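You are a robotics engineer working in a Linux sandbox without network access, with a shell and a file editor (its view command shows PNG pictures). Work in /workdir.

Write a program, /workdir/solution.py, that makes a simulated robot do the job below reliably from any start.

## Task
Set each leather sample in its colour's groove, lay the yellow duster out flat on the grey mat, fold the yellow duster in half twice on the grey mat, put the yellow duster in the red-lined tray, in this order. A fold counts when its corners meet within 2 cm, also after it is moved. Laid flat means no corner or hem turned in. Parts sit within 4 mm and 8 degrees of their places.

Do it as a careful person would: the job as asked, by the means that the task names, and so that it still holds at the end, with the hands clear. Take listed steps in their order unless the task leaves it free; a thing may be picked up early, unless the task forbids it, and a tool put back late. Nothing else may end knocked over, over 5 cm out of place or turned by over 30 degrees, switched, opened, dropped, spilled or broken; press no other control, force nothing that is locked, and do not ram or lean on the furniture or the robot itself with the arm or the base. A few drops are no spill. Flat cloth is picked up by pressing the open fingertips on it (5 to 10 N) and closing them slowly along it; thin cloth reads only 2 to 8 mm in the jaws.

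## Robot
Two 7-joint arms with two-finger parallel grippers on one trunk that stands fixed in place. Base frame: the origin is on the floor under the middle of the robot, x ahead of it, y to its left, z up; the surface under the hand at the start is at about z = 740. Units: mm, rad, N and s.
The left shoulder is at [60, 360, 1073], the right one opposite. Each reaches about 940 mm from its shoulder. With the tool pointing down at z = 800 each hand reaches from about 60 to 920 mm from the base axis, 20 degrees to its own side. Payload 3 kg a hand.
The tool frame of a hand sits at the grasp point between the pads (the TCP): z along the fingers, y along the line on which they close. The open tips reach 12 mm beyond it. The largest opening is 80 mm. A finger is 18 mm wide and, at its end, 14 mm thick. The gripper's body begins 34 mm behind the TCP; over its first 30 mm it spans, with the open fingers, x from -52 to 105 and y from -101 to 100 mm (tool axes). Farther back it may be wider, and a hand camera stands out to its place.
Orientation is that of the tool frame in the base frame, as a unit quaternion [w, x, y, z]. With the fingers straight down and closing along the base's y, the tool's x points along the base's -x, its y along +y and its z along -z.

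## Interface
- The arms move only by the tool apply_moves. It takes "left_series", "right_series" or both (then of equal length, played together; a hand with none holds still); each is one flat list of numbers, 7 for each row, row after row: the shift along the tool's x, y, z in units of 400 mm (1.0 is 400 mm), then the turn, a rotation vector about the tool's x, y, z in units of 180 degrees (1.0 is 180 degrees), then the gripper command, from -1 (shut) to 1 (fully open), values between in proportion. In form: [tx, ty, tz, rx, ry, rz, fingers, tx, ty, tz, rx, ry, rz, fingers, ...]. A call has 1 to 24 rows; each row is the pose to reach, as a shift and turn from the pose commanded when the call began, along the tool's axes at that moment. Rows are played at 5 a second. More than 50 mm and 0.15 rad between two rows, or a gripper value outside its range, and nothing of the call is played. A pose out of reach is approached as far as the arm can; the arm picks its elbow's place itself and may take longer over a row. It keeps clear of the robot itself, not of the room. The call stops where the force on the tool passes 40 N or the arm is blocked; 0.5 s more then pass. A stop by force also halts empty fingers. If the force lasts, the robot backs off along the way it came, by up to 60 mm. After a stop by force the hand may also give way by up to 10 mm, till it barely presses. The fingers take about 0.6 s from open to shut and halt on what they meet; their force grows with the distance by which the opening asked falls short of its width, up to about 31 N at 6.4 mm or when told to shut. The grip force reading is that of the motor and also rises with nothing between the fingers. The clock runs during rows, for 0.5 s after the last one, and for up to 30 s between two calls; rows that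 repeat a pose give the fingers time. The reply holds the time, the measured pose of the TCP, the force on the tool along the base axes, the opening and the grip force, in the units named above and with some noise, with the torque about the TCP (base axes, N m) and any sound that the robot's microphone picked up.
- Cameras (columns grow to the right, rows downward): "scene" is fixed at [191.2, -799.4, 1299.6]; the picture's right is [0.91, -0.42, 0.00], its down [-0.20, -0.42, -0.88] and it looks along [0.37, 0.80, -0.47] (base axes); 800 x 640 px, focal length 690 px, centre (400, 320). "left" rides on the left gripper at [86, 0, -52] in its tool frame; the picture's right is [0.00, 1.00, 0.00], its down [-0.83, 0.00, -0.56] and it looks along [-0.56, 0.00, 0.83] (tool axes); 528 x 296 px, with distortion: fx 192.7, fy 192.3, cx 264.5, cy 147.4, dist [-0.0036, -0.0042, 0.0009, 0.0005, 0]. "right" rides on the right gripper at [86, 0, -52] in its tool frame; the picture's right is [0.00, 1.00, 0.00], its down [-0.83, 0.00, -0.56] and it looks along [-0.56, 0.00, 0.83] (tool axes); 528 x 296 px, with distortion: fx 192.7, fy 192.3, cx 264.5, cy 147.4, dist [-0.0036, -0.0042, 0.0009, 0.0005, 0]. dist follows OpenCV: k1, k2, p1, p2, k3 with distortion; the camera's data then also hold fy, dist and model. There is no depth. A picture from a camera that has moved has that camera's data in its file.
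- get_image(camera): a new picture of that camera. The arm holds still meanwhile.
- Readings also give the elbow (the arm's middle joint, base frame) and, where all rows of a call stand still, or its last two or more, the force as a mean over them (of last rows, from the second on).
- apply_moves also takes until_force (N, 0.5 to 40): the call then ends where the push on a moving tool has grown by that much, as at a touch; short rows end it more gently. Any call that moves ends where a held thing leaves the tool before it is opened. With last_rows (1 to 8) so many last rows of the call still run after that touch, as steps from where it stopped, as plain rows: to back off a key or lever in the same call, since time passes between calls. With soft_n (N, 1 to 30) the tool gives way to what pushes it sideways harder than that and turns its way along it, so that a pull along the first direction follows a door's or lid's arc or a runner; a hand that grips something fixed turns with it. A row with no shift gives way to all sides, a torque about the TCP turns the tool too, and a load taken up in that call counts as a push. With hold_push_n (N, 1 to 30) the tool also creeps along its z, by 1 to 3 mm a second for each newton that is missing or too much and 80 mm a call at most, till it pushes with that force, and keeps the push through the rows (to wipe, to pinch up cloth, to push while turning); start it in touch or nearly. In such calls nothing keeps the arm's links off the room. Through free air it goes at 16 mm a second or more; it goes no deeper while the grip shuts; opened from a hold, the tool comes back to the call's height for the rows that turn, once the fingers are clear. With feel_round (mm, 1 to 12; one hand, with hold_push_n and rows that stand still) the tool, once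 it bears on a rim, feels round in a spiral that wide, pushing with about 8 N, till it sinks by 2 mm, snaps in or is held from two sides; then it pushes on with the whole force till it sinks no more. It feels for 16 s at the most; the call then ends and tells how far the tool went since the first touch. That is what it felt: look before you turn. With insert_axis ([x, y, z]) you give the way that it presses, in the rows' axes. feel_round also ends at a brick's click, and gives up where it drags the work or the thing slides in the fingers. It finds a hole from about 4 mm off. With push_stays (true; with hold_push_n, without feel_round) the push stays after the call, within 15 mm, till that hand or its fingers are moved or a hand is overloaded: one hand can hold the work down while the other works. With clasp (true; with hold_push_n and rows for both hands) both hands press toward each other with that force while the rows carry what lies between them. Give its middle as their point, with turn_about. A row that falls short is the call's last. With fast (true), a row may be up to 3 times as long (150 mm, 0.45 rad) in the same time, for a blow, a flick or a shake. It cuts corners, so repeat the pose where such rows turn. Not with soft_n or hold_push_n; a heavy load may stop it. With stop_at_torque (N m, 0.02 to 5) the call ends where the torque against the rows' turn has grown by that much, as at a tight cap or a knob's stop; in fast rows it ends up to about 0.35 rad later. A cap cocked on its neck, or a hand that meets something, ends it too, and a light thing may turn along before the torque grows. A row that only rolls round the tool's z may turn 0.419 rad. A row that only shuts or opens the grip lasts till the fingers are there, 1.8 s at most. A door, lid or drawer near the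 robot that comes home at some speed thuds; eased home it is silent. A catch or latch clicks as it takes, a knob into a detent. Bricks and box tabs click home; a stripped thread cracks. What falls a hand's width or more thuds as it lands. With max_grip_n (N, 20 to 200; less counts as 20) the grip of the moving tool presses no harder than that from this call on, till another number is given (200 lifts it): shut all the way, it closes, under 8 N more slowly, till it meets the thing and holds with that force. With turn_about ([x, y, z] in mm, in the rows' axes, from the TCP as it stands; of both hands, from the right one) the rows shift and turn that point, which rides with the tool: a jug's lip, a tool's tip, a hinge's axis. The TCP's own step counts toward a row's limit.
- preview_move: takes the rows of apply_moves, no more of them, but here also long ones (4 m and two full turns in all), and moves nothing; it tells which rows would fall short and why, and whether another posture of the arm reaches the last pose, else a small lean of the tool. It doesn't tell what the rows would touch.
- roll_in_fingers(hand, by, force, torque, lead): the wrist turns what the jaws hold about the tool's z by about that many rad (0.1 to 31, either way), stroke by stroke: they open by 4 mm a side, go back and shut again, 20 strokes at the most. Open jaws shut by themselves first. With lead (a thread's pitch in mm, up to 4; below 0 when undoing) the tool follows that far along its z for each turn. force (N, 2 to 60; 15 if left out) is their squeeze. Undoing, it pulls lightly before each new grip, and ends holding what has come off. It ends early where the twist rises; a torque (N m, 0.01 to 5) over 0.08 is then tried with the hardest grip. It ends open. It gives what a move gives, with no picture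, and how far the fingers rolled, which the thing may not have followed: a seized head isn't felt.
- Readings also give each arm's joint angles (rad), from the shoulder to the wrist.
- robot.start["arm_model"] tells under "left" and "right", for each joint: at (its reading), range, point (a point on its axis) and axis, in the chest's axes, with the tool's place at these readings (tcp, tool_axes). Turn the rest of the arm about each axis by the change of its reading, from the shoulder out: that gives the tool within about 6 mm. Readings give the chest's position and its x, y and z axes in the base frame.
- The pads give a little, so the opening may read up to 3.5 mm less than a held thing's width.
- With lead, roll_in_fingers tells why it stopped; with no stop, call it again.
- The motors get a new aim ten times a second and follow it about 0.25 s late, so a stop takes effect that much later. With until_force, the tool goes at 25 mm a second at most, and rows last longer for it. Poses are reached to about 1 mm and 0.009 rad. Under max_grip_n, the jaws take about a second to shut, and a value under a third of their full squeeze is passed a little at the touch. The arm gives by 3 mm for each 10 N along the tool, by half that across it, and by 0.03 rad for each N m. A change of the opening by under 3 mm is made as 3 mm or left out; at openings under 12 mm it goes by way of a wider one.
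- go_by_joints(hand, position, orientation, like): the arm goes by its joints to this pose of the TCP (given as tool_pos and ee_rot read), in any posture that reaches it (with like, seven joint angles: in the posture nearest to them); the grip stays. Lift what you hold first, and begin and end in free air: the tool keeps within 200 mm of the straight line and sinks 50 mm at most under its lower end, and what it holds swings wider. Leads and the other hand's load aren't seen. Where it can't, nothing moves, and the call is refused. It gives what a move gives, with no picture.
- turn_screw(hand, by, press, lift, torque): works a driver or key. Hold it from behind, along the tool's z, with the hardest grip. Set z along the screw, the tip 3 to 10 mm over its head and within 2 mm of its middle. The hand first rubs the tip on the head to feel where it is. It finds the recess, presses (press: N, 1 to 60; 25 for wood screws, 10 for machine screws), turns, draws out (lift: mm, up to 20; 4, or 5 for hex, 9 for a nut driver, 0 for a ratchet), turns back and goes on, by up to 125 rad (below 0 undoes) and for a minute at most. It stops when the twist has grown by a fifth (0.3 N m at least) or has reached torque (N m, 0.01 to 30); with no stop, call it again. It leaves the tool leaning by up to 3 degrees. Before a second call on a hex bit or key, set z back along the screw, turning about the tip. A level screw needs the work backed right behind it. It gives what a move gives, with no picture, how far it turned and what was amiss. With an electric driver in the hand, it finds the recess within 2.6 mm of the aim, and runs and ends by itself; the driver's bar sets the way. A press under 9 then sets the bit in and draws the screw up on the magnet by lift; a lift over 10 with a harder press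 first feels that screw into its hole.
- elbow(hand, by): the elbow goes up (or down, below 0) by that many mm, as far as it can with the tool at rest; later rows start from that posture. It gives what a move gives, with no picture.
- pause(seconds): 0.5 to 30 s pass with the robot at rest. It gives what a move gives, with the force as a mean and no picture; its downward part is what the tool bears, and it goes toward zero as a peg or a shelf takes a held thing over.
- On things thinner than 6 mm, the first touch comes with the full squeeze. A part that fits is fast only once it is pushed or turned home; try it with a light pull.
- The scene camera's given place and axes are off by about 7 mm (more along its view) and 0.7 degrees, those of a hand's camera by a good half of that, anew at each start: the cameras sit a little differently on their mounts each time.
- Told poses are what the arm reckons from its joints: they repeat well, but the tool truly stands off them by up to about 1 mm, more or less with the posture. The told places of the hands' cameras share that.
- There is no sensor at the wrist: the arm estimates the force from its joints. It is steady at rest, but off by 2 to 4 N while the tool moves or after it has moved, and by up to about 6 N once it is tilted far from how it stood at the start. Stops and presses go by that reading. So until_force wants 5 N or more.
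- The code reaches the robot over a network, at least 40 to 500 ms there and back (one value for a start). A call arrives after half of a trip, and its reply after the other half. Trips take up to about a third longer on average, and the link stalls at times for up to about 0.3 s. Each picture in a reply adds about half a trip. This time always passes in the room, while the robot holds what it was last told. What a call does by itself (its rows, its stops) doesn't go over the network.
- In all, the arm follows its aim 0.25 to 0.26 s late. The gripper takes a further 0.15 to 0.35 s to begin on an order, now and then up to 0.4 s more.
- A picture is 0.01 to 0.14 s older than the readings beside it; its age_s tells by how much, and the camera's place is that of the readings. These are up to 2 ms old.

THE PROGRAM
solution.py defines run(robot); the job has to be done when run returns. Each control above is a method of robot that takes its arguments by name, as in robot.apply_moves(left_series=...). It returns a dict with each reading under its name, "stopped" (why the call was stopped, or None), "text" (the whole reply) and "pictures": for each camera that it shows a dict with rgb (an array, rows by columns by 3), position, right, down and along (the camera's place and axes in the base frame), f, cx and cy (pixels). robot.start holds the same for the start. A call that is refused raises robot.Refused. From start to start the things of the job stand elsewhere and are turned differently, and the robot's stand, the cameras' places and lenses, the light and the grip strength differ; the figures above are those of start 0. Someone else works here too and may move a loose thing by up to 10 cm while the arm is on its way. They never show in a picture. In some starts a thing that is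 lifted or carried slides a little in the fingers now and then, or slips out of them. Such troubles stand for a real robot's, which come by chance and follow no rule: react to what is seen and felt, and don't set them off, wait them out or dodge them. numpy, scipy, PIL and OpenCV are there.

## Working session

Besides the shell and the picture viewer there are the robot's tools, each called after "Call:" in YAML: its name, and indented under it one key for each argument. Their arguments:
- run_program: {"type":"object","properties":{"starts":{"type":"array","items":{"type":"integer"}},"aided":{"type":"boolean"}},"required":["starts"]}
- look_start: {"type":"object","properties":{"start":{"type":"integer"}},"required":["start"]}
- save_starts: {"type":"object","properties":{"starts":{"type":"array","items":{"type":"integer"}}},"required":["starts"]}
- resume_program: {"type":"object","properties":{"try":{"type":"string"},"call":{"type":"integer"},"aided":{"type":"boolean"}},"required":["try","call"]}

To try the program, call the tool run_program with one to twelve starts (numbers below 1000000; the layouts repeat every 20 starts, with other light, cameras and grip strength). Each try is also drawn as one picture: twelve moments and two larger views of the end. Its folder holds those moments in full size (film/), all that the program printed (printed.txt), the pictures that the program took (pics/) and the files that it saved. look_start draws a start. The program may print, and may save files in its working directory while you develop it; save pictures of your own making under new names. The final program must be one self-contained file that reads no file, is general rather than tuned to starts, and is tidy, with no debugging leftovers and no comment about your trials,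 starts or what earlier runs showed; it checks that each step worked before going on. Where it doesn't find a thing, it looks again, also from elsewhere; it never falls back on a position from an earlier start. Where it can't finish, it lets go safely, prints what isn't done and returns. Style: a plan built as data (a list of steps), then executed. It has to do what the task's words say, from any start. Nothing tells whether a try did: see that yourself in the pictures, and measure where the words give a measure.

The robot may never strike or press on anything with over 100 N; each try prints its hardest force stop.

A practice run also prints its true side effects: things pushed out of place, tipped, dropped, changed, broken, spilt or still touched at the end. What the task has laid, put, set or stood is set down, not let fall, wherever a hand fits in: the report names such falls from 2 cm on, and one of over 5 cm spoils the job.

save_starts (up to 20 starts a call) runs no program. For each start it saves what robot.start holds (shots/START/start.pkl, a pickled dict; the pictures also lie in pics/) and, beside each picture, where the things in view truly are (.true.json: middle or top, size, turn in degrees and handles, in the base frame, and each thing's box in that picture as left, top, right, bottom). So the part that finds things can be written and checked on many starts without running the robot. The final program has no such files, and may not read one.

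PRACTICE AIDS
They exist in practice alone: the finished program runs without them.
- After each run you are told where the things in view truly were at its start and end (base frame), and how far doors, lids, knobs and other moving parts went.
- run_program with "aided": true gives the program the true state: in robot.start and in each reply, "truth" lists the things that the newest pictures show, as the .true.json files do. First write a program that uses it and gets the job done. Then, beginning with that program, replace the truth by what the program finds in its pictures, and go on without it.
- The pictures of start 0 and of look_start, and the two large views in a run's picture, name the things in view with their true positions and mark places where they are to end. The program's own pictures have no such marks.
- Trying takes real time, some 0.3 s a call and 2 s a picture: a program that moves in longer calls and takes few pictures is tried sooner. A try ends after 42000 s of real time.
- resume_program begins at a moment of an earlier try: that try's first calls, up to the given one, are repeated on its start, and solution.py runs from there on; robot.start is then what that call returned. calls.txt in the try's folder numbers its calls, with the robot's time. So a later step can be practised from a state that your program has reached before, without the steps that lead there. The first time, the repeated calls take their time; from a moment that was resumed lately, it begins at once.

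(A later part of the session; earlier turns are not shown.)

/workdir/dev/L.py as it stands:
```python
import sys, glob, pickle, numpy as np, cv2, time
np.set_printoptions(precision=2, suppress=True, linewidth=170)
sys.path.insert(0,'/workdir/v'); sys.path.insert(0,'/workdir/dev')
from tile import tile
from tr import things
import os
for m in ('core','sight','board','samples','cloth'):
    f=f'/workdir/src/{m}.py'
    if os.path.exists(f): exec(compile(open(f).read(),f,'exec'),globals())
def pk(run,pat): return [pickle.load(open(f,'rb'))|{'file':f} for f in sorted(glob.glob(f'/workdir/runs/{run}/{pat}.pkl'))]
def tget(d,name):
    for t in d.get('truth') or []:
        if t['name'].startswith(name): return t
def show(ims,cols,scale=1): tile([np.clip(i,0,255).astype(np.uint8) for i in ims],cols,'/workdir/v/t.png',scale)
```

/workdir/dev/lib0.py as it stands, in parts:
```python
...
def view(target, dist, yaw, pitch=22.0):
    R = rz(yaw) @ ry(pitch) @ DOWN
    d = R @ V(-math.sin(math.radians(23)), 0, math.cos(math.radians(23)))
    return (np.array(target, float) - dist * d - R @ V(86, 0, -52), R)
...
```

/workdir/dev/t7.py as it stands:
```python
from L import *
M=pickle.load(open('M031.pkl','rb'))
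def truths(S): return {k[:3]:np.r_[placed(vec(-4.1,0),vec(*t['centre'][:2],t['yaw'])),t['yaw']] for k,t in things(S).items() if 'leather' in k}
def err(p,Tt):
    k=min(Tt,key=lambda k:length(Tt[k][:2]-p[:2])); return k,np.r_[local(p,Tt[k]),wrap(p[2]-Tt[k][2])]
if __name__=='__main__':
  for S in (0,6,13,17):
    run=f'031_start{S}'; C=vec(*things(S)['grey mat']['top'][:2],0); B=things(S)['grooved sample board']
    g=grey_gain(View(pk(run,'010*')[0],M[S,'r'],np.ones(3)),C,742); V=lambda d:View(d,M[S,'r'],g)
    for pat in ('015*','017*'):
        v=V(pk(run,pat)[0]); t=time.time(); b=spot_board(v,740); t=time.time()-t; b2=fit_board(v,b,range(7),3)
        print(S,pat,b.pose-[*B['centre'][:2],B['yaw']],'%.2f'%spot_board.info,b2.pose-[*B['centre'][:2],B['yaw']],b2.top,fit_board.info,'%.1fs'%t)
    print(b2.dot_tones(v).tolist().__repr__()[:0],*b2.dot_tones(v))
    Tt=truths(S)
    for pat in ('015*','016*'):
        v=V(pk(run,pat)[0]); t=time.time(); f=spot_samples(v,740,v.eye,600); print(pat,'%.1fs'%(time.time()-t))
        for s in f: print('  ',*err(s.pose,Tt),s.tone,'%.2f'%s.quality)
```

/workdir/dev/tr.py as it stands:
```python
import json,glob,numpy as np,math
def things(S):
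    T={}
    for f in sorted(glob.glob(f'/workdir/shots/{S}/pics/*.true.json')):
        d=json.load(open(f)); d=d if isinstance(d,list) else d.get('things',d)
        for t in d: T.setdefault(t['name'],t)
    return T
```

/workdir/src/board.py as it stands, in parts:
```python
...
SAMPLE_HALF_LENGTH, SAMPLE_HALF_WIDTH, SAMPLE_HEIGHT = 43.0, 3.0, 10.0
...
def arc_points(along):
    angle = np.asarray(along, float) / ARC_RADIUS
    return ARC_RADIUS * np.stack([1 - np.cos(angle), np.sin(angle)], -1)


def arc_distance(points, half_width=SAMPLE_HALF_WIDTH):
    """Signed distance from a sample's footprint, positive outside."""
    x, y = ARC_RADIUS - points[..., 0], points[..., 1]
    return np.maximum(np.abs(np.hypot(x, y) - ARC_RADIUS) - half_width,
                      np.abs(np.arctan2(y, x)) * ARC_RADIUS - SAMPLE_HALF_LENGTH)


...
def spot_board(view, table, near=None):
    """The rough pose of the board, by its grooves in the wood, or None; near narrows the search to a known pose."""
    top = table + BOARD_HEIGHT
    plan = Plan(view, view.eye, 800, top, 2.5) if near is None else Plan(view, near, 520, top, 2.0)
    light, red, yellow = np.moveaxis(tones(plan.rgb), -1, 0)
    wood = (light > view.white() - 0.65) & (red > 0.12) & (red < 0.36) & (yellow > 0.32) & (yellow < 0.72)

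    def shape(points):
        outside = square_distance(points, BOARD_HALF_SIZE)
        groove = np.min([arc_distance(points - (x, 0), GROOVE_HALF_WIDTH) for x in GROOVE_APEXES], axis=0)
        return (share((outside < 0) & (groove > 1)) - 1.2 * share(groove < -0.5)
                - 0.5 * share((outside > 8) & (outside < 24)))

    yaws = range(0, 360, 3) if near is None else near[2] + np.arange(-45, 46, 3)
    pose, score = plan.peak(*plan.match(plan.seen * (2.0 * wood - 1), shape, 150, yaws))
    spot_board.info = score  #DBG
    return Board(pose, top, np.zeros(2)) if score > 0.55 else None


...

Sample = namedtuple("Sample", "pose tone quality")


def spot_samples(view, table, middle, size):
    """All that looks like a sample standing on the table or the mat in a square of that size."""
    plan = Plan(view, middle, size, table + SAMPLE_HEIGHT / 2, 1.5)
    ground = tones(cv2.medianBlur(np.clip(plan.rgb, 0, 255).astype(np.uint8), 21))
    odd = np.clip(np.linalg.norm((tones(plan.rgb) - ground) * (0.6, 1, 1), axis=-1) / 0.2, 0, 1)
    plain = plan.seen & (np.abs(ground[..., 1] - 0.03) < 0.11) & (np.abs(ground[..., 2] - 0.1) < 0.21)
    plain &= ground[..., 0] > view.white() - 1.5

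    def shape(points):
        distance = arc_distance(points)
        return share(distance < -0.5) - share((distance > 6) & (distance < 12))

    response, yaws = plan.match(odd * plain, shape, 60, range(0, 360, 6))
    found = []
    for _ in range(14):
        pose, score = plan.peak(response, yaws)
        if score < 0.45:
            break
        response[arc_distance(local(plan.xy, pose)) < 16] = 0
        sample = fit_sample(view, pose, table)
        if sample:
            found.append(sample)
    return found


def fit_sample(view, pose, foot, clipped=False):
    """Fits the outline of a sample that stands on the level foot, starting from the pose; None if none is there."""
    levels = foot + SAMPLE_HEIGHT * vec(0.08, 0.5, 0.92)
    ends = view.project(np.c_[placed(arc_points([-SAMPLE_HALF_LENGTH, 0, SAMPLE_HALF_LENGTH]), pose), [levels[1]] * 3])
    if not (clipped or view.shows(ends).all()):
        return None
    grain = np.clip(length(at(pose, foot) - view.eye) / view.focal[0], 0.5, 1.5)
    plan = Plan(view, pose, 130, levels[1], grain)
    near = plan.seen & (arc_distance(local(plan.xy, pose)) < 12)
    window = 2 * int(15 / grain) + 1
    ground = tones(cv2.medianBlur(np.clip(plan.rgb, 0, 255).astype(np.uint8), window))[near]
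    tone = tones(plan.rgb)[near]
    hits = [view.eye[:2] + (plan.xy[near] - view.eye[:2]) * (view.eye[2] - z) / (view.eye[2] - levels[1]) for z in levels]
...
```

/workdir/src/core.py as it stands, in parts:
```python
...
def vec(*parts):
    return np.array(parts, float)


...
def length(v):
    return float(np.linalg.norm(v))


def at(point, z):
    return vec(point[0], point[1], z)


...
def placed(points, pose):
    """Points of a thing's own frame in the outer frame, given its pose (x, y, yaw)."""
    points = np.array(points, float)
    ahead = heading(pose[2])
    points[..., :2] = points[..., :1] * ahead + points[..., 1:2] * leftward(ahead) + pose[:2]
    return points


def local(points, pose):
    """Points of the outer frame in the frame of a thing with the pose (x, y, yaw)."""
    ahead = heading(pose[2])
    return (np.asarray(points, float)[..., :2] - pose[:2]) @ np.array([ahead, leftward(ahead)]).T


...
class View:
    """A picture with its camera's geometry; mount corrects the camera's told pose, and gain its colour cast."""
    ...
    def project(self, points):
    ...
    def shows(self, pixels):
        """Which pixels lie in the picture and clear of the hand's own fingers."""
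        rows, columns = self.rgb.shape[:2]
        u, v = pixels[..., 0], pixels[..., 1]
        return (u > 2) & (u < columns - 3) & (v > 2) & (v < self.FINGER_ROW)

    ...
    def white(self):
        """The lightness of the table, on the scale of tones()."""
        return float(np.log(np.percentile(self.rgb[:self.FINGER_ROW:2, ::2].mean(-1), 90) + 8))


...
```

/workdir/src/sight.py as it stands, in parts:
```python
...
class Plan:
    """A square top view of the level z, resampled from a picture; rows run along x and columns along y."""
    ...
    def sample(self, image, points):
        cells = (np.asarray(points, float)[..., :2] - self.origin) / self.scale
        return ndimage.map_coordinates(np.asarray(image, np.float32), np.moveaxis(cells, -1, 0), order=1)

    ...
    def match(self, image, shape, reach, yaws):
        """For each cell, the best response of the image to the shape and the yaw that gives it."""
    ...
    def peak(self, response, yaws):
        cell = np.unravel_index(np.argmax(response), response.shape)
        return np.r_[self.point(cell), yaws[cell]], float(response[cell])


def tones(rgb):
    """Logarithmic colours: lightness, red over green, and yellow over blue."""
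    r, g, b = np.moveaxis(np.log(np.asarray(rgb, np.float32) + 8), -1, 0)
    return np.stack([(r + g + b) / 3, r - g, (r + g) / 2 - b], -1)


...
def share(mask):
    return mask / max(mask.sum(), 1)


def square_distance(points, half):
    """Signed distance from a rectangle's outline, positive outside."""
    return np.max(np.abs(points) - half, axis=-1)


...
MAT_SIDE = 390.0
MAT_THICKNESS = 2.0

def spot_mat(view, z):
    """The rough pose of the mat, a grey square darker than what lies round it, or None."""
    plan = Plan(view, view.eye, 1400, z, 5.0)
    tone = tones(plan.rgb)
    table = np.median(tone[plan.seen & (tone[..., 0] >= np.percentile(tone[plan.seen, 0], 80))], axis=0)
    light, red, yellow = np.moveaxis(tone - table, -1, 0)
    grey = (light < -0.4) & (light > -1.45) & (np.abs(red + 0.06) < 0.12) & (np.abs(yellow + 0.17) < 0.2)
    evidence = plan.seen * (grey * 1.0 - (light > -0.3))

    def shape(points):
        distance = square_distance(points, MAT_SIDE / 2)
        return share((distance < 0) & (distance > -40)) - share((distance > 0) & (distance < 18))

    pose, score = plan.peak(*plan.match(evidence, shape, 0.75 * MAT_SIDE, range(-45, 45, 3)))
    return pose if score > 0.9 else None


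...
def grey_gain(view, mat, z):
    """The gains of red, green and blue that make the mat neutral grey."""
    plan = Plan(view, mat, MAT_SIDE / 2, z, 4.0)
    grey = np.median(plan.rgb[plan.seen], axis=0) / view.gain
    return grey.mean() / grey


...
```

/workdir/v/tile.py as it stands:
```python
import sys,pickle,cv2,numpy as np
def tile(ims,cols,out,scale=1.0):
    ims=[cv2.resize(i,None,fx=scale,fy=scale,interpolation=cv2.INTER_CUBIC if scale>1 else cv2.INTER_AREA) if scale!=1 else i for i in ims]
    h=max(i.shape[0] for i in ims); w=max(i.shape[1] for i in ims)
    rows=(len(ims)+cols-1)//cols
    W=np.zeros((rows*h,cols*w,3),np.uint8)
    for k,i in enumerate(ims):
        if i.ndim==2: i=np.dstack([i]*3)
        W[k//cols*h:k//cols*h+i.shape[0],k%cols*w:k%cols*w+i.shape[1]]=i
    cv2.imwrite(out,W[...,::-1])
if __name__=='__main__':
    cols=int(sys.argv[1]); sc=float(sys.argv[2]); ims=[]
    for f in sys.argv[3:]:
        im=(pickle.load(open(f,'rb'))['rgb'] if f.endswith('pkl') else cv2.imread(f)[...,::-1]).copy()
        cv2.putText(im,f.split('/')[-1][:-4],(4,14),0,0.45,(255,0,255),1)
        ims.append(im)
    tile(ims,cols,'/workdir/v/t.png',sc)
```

View /workdir/v/t.png

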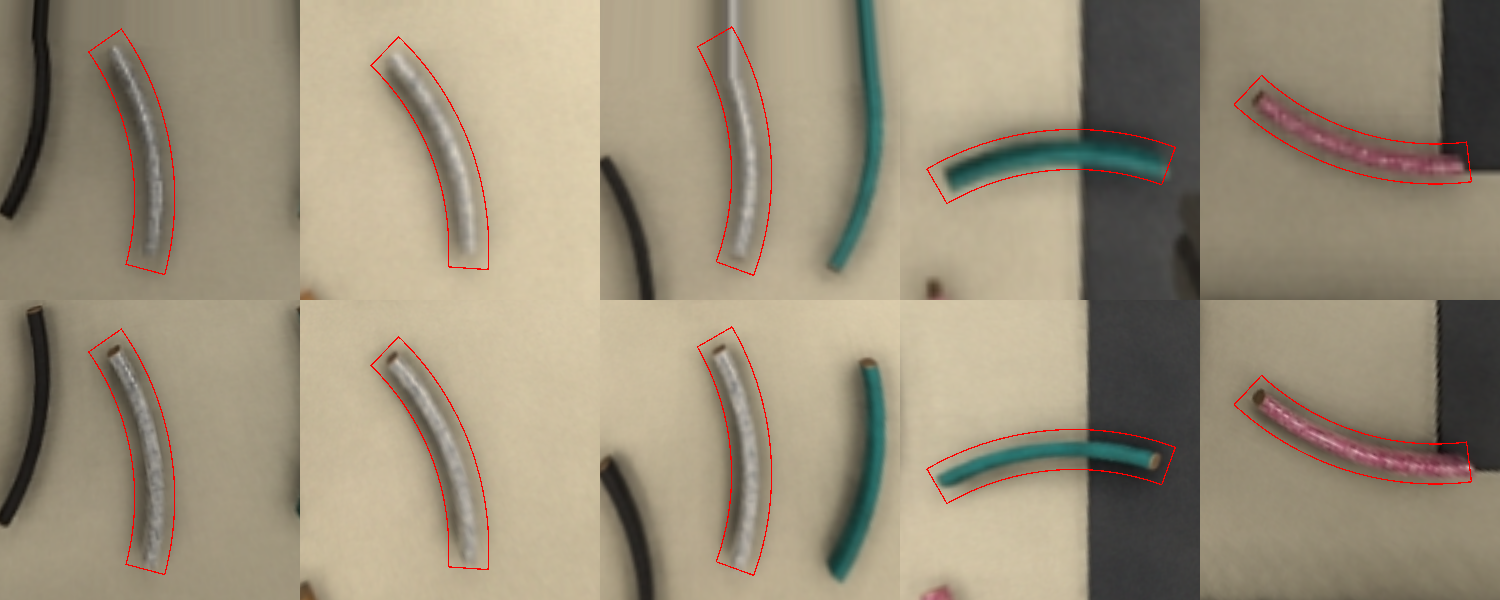

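```bash
cd /workdir && python3 - <<'E'
s=open('src/board.py').read()
s=s.replace("if score > 0.55 else None","if score > (1.6 if near is None else 0.7) else None")
i=s.index('Sample = namedtuple')
s=s[:i]+'''Sample = namedtuple("Sample", "pose tone quality")


def oddness(tone, ground):
    """How far colours differ from the ground's, other than by a shadow."""
    change = tone - ground
    light = np.maximum(change[..., 0] - 0.1, 0) + np.maximum(-change[..., 0] - 0.45, 0)
    return np.sqrt((0.5 * light) ** 2 + change[..., 1] ** 2 + change[..., 2] ** 2)


def spot_samples(view, mat, table, middle, size):
    """All that looks like a sample standing on the table or the mat, in a square of that size."""
    plan = Plan(view, middle, size, table + SAMPLE_HEIGHT / 2, 1.5)
    ground = tones(cv2.medianBlur(np.clip(plan.rgb, 0, 255).astype(np.uint8), 25))
    odd = np.clip((oddness(tones(cv2.GaussianBlur(plan.rgb, (0, 0), 0.7)), ground) - 0.03) / 0.09, 0, 1)
    plain = plan.seen & (np.abs(ground[..., 1] - 0.03) < 0.11) & (np.abs(ground[..., 2] - 0.1) < 0.21)
    plain &= ground[..., 0] > view.white() - 1.5

    def shape(points):
        distance = arc_distance(points)
        return share(distance < -1) - share((distance > 6) & (distance < 12))

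    response, yaws = plan.match(odd * plain, shape, 60, range(0, 360, 6))
    found = []
    for _ in range(14):
        pose, score = plan.peak(response, yaws)
        if score < 0.35:
            break
        response[arc_distance(local(plan.xy, pose)) < 14] = 0
        flipped = np.r_[placed(vec(6, 0), pose), pose[2] + 180]
        fits = [fit for fit in (fit_sample(view, start, mat, table) for start in (pose, flipped)) if fit]
        if fits:
            found.append(max(fits, key=lambda fit: fit.quality))
    return found


def fit_sample(view, pose, mat, table, foot=None):
    """Fits the outline of an upright sample, starting from the pose; None if there is none.

    foot is the level of a held sample's underside; without it the sample stands on the ground, wholly in view.
    """
    held = foot is not None
    if not held:
        foot = table + MAT_THICKNESS * np.mean(on_mat(placed(arc_points([-40, 0, 40]), pose), mat) < 0)
    middle = foot + SAMPLE_HEIGHT / 2
    spine = view.project(np.c_[placed(arc_points([-SAMPLE_HALF_LENGTH, 0, SAMPLE_HALF_LENGTH]), pose), [middle] * 3])
    if not (held or view.shows(spine).all()):
        return None
    grain = np.clip(length(at(pose, foot) - view.eye) / view.focal[0], 0.5, 1.5)
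    plan = Plan(view, pose, 130, middle, grain)
    near = plan.seen & (arc_distance(local(plan.xy, pose)) < 14)

    def hits(z):
        return view.eye[:2] + (plan.xy[near] - view.eye[:2]) * (view.eye[2] - z) / (view.eye[2] - middle)

    edge = on_mat(hits(table + MAT_THICKNESS), mat)
    near[near] = np.abs(edge) > 3
    dark, tone = edge[np.abs(edge) > 3] < 0, tones(plan.rgb)[near]
    slices = [(hits(middle + SAMPLE_HEIGHT / 2 * h), SAMPLE_HALF_WIDTH * math.sqrt(1 - h * h))
              for h in (-0.85, -0.45, 0, 0.45, 0.85)]

    def outside(pose):
        return np.min([arc_distance(local(points, pose), half_width) for points, half_width in slices], axis=0)

    def misfit(pose, cover):
        return 0.5 - 0.5 * np.tanh(outside(pose) / grain) - cover

    for _ in range(3):
        distance = outside(pose)
        core = distance < -1.2
        if core.sum() < 20:
            return None
        own, cover = np.median(tone[core], axis=0), np.zeros(len(tone))
        for part in (dark, ~dark):
            if np.sum(part & (distance > 5)) > 10:
                ground = np.median(tone[part & (distance > 5)], axis=0)
                cover[part] = oddness(tone[part], ground) / max(oddness(own, ground), 0.11)
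        fit = optimize.least_squares(misfit, pose, args=(np.clip((cover - 0.3) / 0.5, 0, 1),), max_nfev=15)
        pose = fit.x
    quality = 1 - np.sum(fit.fun ** 2) / max(np.sum(outside(pose) < 0), 1)
    return Sample(pose, own - (view.white(), 0, 0), quality) if quality > 0.3 else None
'''
open('src/board.py','w').write(s)
s=open('src/sight.py').read()
s=s.replace('''def spot_mat(''','''def on_mat(points, mat):
    """Signed distance from the mat's outline, negative on the mat."""
    return square_distance(local(points, mat), MAT_SIDE / 2)


def spot_mat(''')
open('src/sight.py','w').write(s)
E
cd dev; cat > t9.py <<'E'
from t7 import *
for S in (0,6,13,17):
    run=f'031_start{S}'; C=vec(*things(S)['grey mat']['top'][:2],0); B=things(S)['grooved sample board']
    g=grey_gain(View(pk(run,'010*')[0],M[S,'r'],np.ones(3)),C,742); V=lambda d:View(d,M[S,'r'],g)
    Tt=truths(S)
    for pat in ('001*','015*','016*'):
        v=V(pk(run,pat)[0]); t=time.time(); f=spot_samples(v,C,740,v.eye,600); print(S,pat,'%.1fs'%(time.time()-t),end=' ')
        for s in f:
            k,e=err(s.pose,Tt); print((k if length(e[:2])<10 else '---')+' %.2f'%s.quality, e if length(e[:2])<10 and length(e)>3 else '',end=' ')
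        print()
    for d in pk(run,'019*')+pk(run,'02*'):
        k=d['file'][-7:-4]; s=fit_sample(V(d),Tt[k]+(1.5,-1.5,2),C,740)
        print('   ',k,s and (err(s.pose,Tt)[1],s.tone,round(s.quality,2)))
E
python3 t9.py | sed 's/array//g; s/np.float64//g'
```

```text
0 001* 1.8s red 0.93  tan 0.95  bro 0.87  pin 0.89  bla 0.84  tea 0.92  tea 0.43 [  -1.22    2.79 -159.92] sil 0.96  
0 015* 1.5s --- 0.71  --- 0.74  
0 016* 1.5s bro 0.92  red 0.93  tan 0.96  pin 0.94  --- 0.51  
    tan (([-0.66,  1.31,  0.24]), ([-0.75,  0.35,  0.74]), (0.96))
    bla (([ 0.57,  0.3 , -0.07]), ([-1.45,  0.07,  0.12]), (0.94))
    red (([ 0.39, -2.2 ,  1.03]), ([-1.23,  1.05,  0.61]), (0.93))
    tea (([ 0.23,  1.52, -0.46]), ([-0.78, -0.81, -0.36]), (0.92))
    bro (([-0.22,  1.08,  0.32]), ([-1.24,  0.33,  0.5 ]), (0.94))
    sil (([-0.63, -0.24,  0.85]), ([-0.1 ,  0.02,  0.05]), (0.94))
    pin (([ 0.33, -0.74,  0.12]), ([-0.31,  0.46,  0.12]), (0.93))
6 001* 1.8s tea 0.95  red 0.94  bro 0.87  bla 0.84  pin 0.91  tan 0.94  sil 0.95  pin 0.81 [ -2.46  -1.04 157.7 ] tan 0.93  
6 015* 1.8s bro 0.88  --- 0.69  --- 0.44  --- 0.71  
6 016* 1.8s red 0.94  bla 0.88  tan 0.97  pin 0.96  --- 0.43  pin 0.88  --- 0.37  --- 0.64  
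    tan (([-1.59, -2.42,  0.65]), ([-0.7 ,  0.34,  0.69]), (0.98))
    bla (([1.  , 1.12, 0.53]), ([-1.45,  0.06,  0.12]), (0.95))
    red (([ 0.03,  3.57, -0.43]), ([-1.18,  0.98,  0.59]), (0.93))
    tea (([ 0.55,  2.29, -0.49]), ([-0.84, -0.77, -0.33]), (0.93))
    bro (([0.76, 0.87, 0.48]), ([-1.18,  0.31,  0.46]), (0.92))
    sil (([0.57, 0.37, 0.81]), ([-0.16,  0.03,  0.06]), (0.8))
    pin (([ 1.36,  0.91, -0.12]), ([-0.28,  0.44,  0.13]), (0.95))
13 001* 1.9s tan 0.96  red 0.94  bro 0.86  bla 0.84  pin 0.90  tea 0.79  sil 0.95  pin 0.89  
13 015* 1.8s --- 0.73  tea 0.91  
13 016* 1.7s tan 0.96  red 0.93  bro 0.89  pin 0.97  tea 0.92  --- 0.56  pin 0.96  
    tan (([-0.02,  1.17, -0.61]), ([-0.71,  0.35,  0.71]), (0.97))
    bla (([ 0.25, -0.19,  0.14]), ([-1.46,  0.07,  0.12]), (0.92))
    red (([ 0.  ,  1.69, -0.76]), ([-1.15,  1.  ,  0.6 ]), (0.93))
    tea (([-0.14, -0.06, -0.03]), ([-0.78, -0.8 , -0.36]), (0.9))
    bro (([0.42, 0.53, 0.14]), ([-1.22,  0.32,  0.48]), (0.92))
    sil (([ 0.24, -0.77,  1.39]), ([-0.17,  0.02,  0.05]), (0.96))
    pin (([-0.54, -0.54,  0.19]), ([-0.24,  0.44,  0.11]), (0.96))
17 001* 1.8s tan 0.96  tea 0.97  bro 0.87  bla 0.83  --- 0.37  
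17 015* 1.6s bro 0.88  --- 0.73  --- 0.83  
17 016* 1.8s tan 0.96  red 0.93  pin 0.96  tea 0.95  bla 0.88  sil 0.86  --- 0.37  --- 0.52  pin 0.77 [  -0.49    5.7  -168.1 ] 
    tan (([ 1.04,  0.08, -0.29]), ([-0.71,  0.35,  0.71]), (0.97))
    bla (([-0.62, -0.44, -0.85]), ([-1.48,  0.06,  0.11]), (0.91))
    red (([ 0.66,  2.1 , -1.25]), ([-1.12,  0.99,  0.58]), (0.93))
    tea (([ 0.07,  1.3 , -1.17]), ([-0.8 , -0.75, -0.32]), (0.93))
    bro (([-0.02, -1.05, -0.31]), ([-1.14,  0.3 ,  0.43]), (0.95))
    sil (([ 0.29, -1.32,  1.47]), ([-0.15,  0.03,  0.07]), (0.87))
    pin (([-0.75, -1.59, -0.27]), ([-0.22,  0.46,  0.13]), (0.98))
```

```bash
cd /workdir && python3 - <<'E'
s=open('src/board.py').read()
s=s.replace("/ max(oddness(own, ground), 0.11)","/ np.clip(oddness(own, ground), 0.11, CAP)")
s=s.replace("Sample = namedtuple","CAP=0.35\nSample = namedtuple")
open('src/board.py','w').write(s)
E
cd dev; cat > t10.py <<'E'
import L
from t7 import *
for cap in (9,0.5,0.35,0.25):
  L.CAP=cap; print(cap)
  for S in (0,6,13,17):
    run=f'031_start{S}'; C=vec(*things(S)['grey mat']['top'][:2],0)
    g=grey_gain(View(pk(run,'010*')[0],M[S,'r'],np.ones(3)),C,742); V=lambda d:View(d,M[S,'r'],g)
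    Tt=truths(S); o=[];q=[]
    for d in pk(run,'019*')+pk(run,'02*'):
        k=d['file'][-7:-4]; v=V(d); s=fit_sample(v,Tt[k]+(1.5,-1.5,2),C,740)
        o.append(err(s.pose,Tt)[1][1]*np.sign(local(v.eye,Tt[k])[1])); q.append(s.quality)
    print('  ',np.array(o),np.array(q))
E
python3 t10.py
```

```text
9
   [-1.31 -0.3  -2.2  -1.52 -1.08  0.24 -0.74] [0.96 0.94 0.93 0.92 0.94 0.94 0.93]
   [-2.42 -1.12 -3.57 -2.29 -0.87 -0.37 -0.91] [0.98 0.95 0.93 0.93 0.92 0.8  0.95]
   [-1.17  0.19 -1.69 -0.06 -0.53  0.77 -0.54] [0.97 0.92 0.93 0.9  0.92 0.96 0.96]
   [-0.08 -0.44 -2.1  -1.3   1.05  1.32 -1.59] [0.97 0.91 0.93 0.93 0.95 0.87 0.98]
0.5
   [-1.18 -0.3  -0.77 -1.12 -1.08  0.24 -0.83] [0.97 0.94 0.95 0.94 0.94 0.94 0.93]
   [-2.41 -1.12 -3.3  -2.42 -0.87 -0.37 -0.91] [0.98 0.95 0.95 0.95 0.92 0.8  0.95]
   [-1.11  0.19 -0.82  0.27 -0.53  0.77 -0.54] [0.97 0.92 0.95 0.9  0.92 0.96 0.96]
   [ 0.11 -0.44 -0.6  -0.34  1.05  1.32 -1.59] [0.98 0.91 0.96 0.94 0.95 0.87 0.98]
0.35
   [-0.97 -0.1  -0.58 -1.01 -1.03  0.24 -1.06] [0.94 0.95 0.91 0.91 0.95 0.94 0.89]
   [-2.43 -1.05 -2.98 -2.4  -0.53 -0.37 -0.94] [0.93 0.97 0.88 0.9  0.95 0.8  0.93]
   [-1.01  0.34 -0.83  0.24 -0.36  0.77 -0.58] [0.93 0.94 0.9  0.85 0.94 0.96 0.94]
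   [ 0.39 -0.4   0.14 -0.09  1.    1.32 -1.56] [0.94 0.94 0.9  0.86 0.95 0.87 0.97]
0.25
   [-0.98 -0.08 -0.78 -0.96 -1.06  0.24 -1.41] [0.87 0.95 0.85 0.84 0.95 0.94 0.78]
   [-2.6  -0.8  -2.97 -2.05 -0.55 -0.37 -1.13] [0.85 0.93 0.78 0.81 0.96 0.8  0.8 ]
   [-1.11  0.51 -0.91  0.18 -0.35  0.77 -0.65] [0.83 0.95 0.82 0.79 0.95 0.96 0.83]
   [ 0.54 -0.39  0.21 -0.17  1.04  1.32 -1.6 ] [0.87 0.95 0.81 0.74 0.91 0.87 0.9 ]
```

```bash
cd /workdir; sed -i 's/^CAP=0.35//; s/0.11, CAP)/0.11, 0.4)/' src/board.py; cd dev; cat > t11.py <<'E'
from t7 import *
ims=[];ims2=[]
for S in (0,6,17):
    run=f'031_start{S}'; C=vec(*things(S)['grey mat']['top'][:2],0)
    g=grey_gain(View(pk(run,'010*')[0],M[S,'r'],np.ones(3)),C,742); v=View(pk(run,'016*')[0],M[S,'r'],g)
    pl=Plan(v,C+(200,-220,0),700,740,1.5); t=tones(pl.rgb)
    ims.append((pl.rgb*pl.seen[...,None])[170:340]); ims2.append((np.dstack([(t[...,2]-0.18)*600+128]*3)*pl.seen[...,None])[170:340])
    Lf=things(S).get('sample leaflet',{'centre':[925,-190]}); x=Lf['centre'][0]-96.5
    for dy in (-100,-60):
        P=np.c_[x+np.arange(-12,13,2.),np.full(13,Lf['centre'][1]+dy)]
        print(S,pl.sample(t[...,0],P)-v.white(),'\n  ',pl.sample(t[...,2],P))
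show(ims+ims2,3)
E
python3 t11.py
```

```text
0 [-0.25 -0.27 -0.31 -0.36 -0.42 -0.45 -0.27 -0.05 -0.04 -0.14 -0.14 -0.   -0.01] 
   [0.21 0.2  0.2  0.21 0.21 0.21 0.18 0.14 0.14 0.15 0.15 0.14 0.14]
0 [-0.22 -0.24 -0.26 -0.32 -0.39 -0.46 -0.43 -0.18 -0.07 -0.08 -0.12 -0.1  -0.06] 
   [0.2  0.2  0.2  0.2  0.2  0.2  0.19 0.15 0.14 0.14 0.15 0.15 0.14]
6 [-0.26 -0.29 -0.31 -0.34 -0.37 -0.43 -0.46 -0.46 -0.38 -0.21 -0.15 -0.15 -0.17] 
   [0.21 0.21 0.21 0.21 0.21 0.21 0.2  0.2  0.18 0.15 0.15 0.14 0.15]
6 [-0.22 -0.24 -0.27 -0.3  -0.34 -0.4  -0.43 -0.42 -0.29 -0.16 -0.12 -0.11 -0.1 ] 
   [0.2  0.2  0.2  0.2  0.21 0.21 0.2  0.19 0.17 0.15 0.15 0.14 0.14]
17 [-0.16 -0.18 -0.21 -0.22 -0.25 -0.3  -0.34 -0.37 -0.31 -0.15 -0.05 -0.04 -0.1 ] 
   [0.2  0.21 0.21 0.21 0.2  0.2  0.2  0.2  0.17 0.16 0.15 0.16 0.16]
17 [-0.16 -0.17 -0.18 -0.2  -0.23 -0.28 -0.3  -0.31 -0.22 -0.11 -0.05 -0.06 -0.11] 
   [0.21 0.21 0.21 0.2  0.19 0.2  0.2  0.2  0.17 0.16 0.15 0.15 0.16]
```

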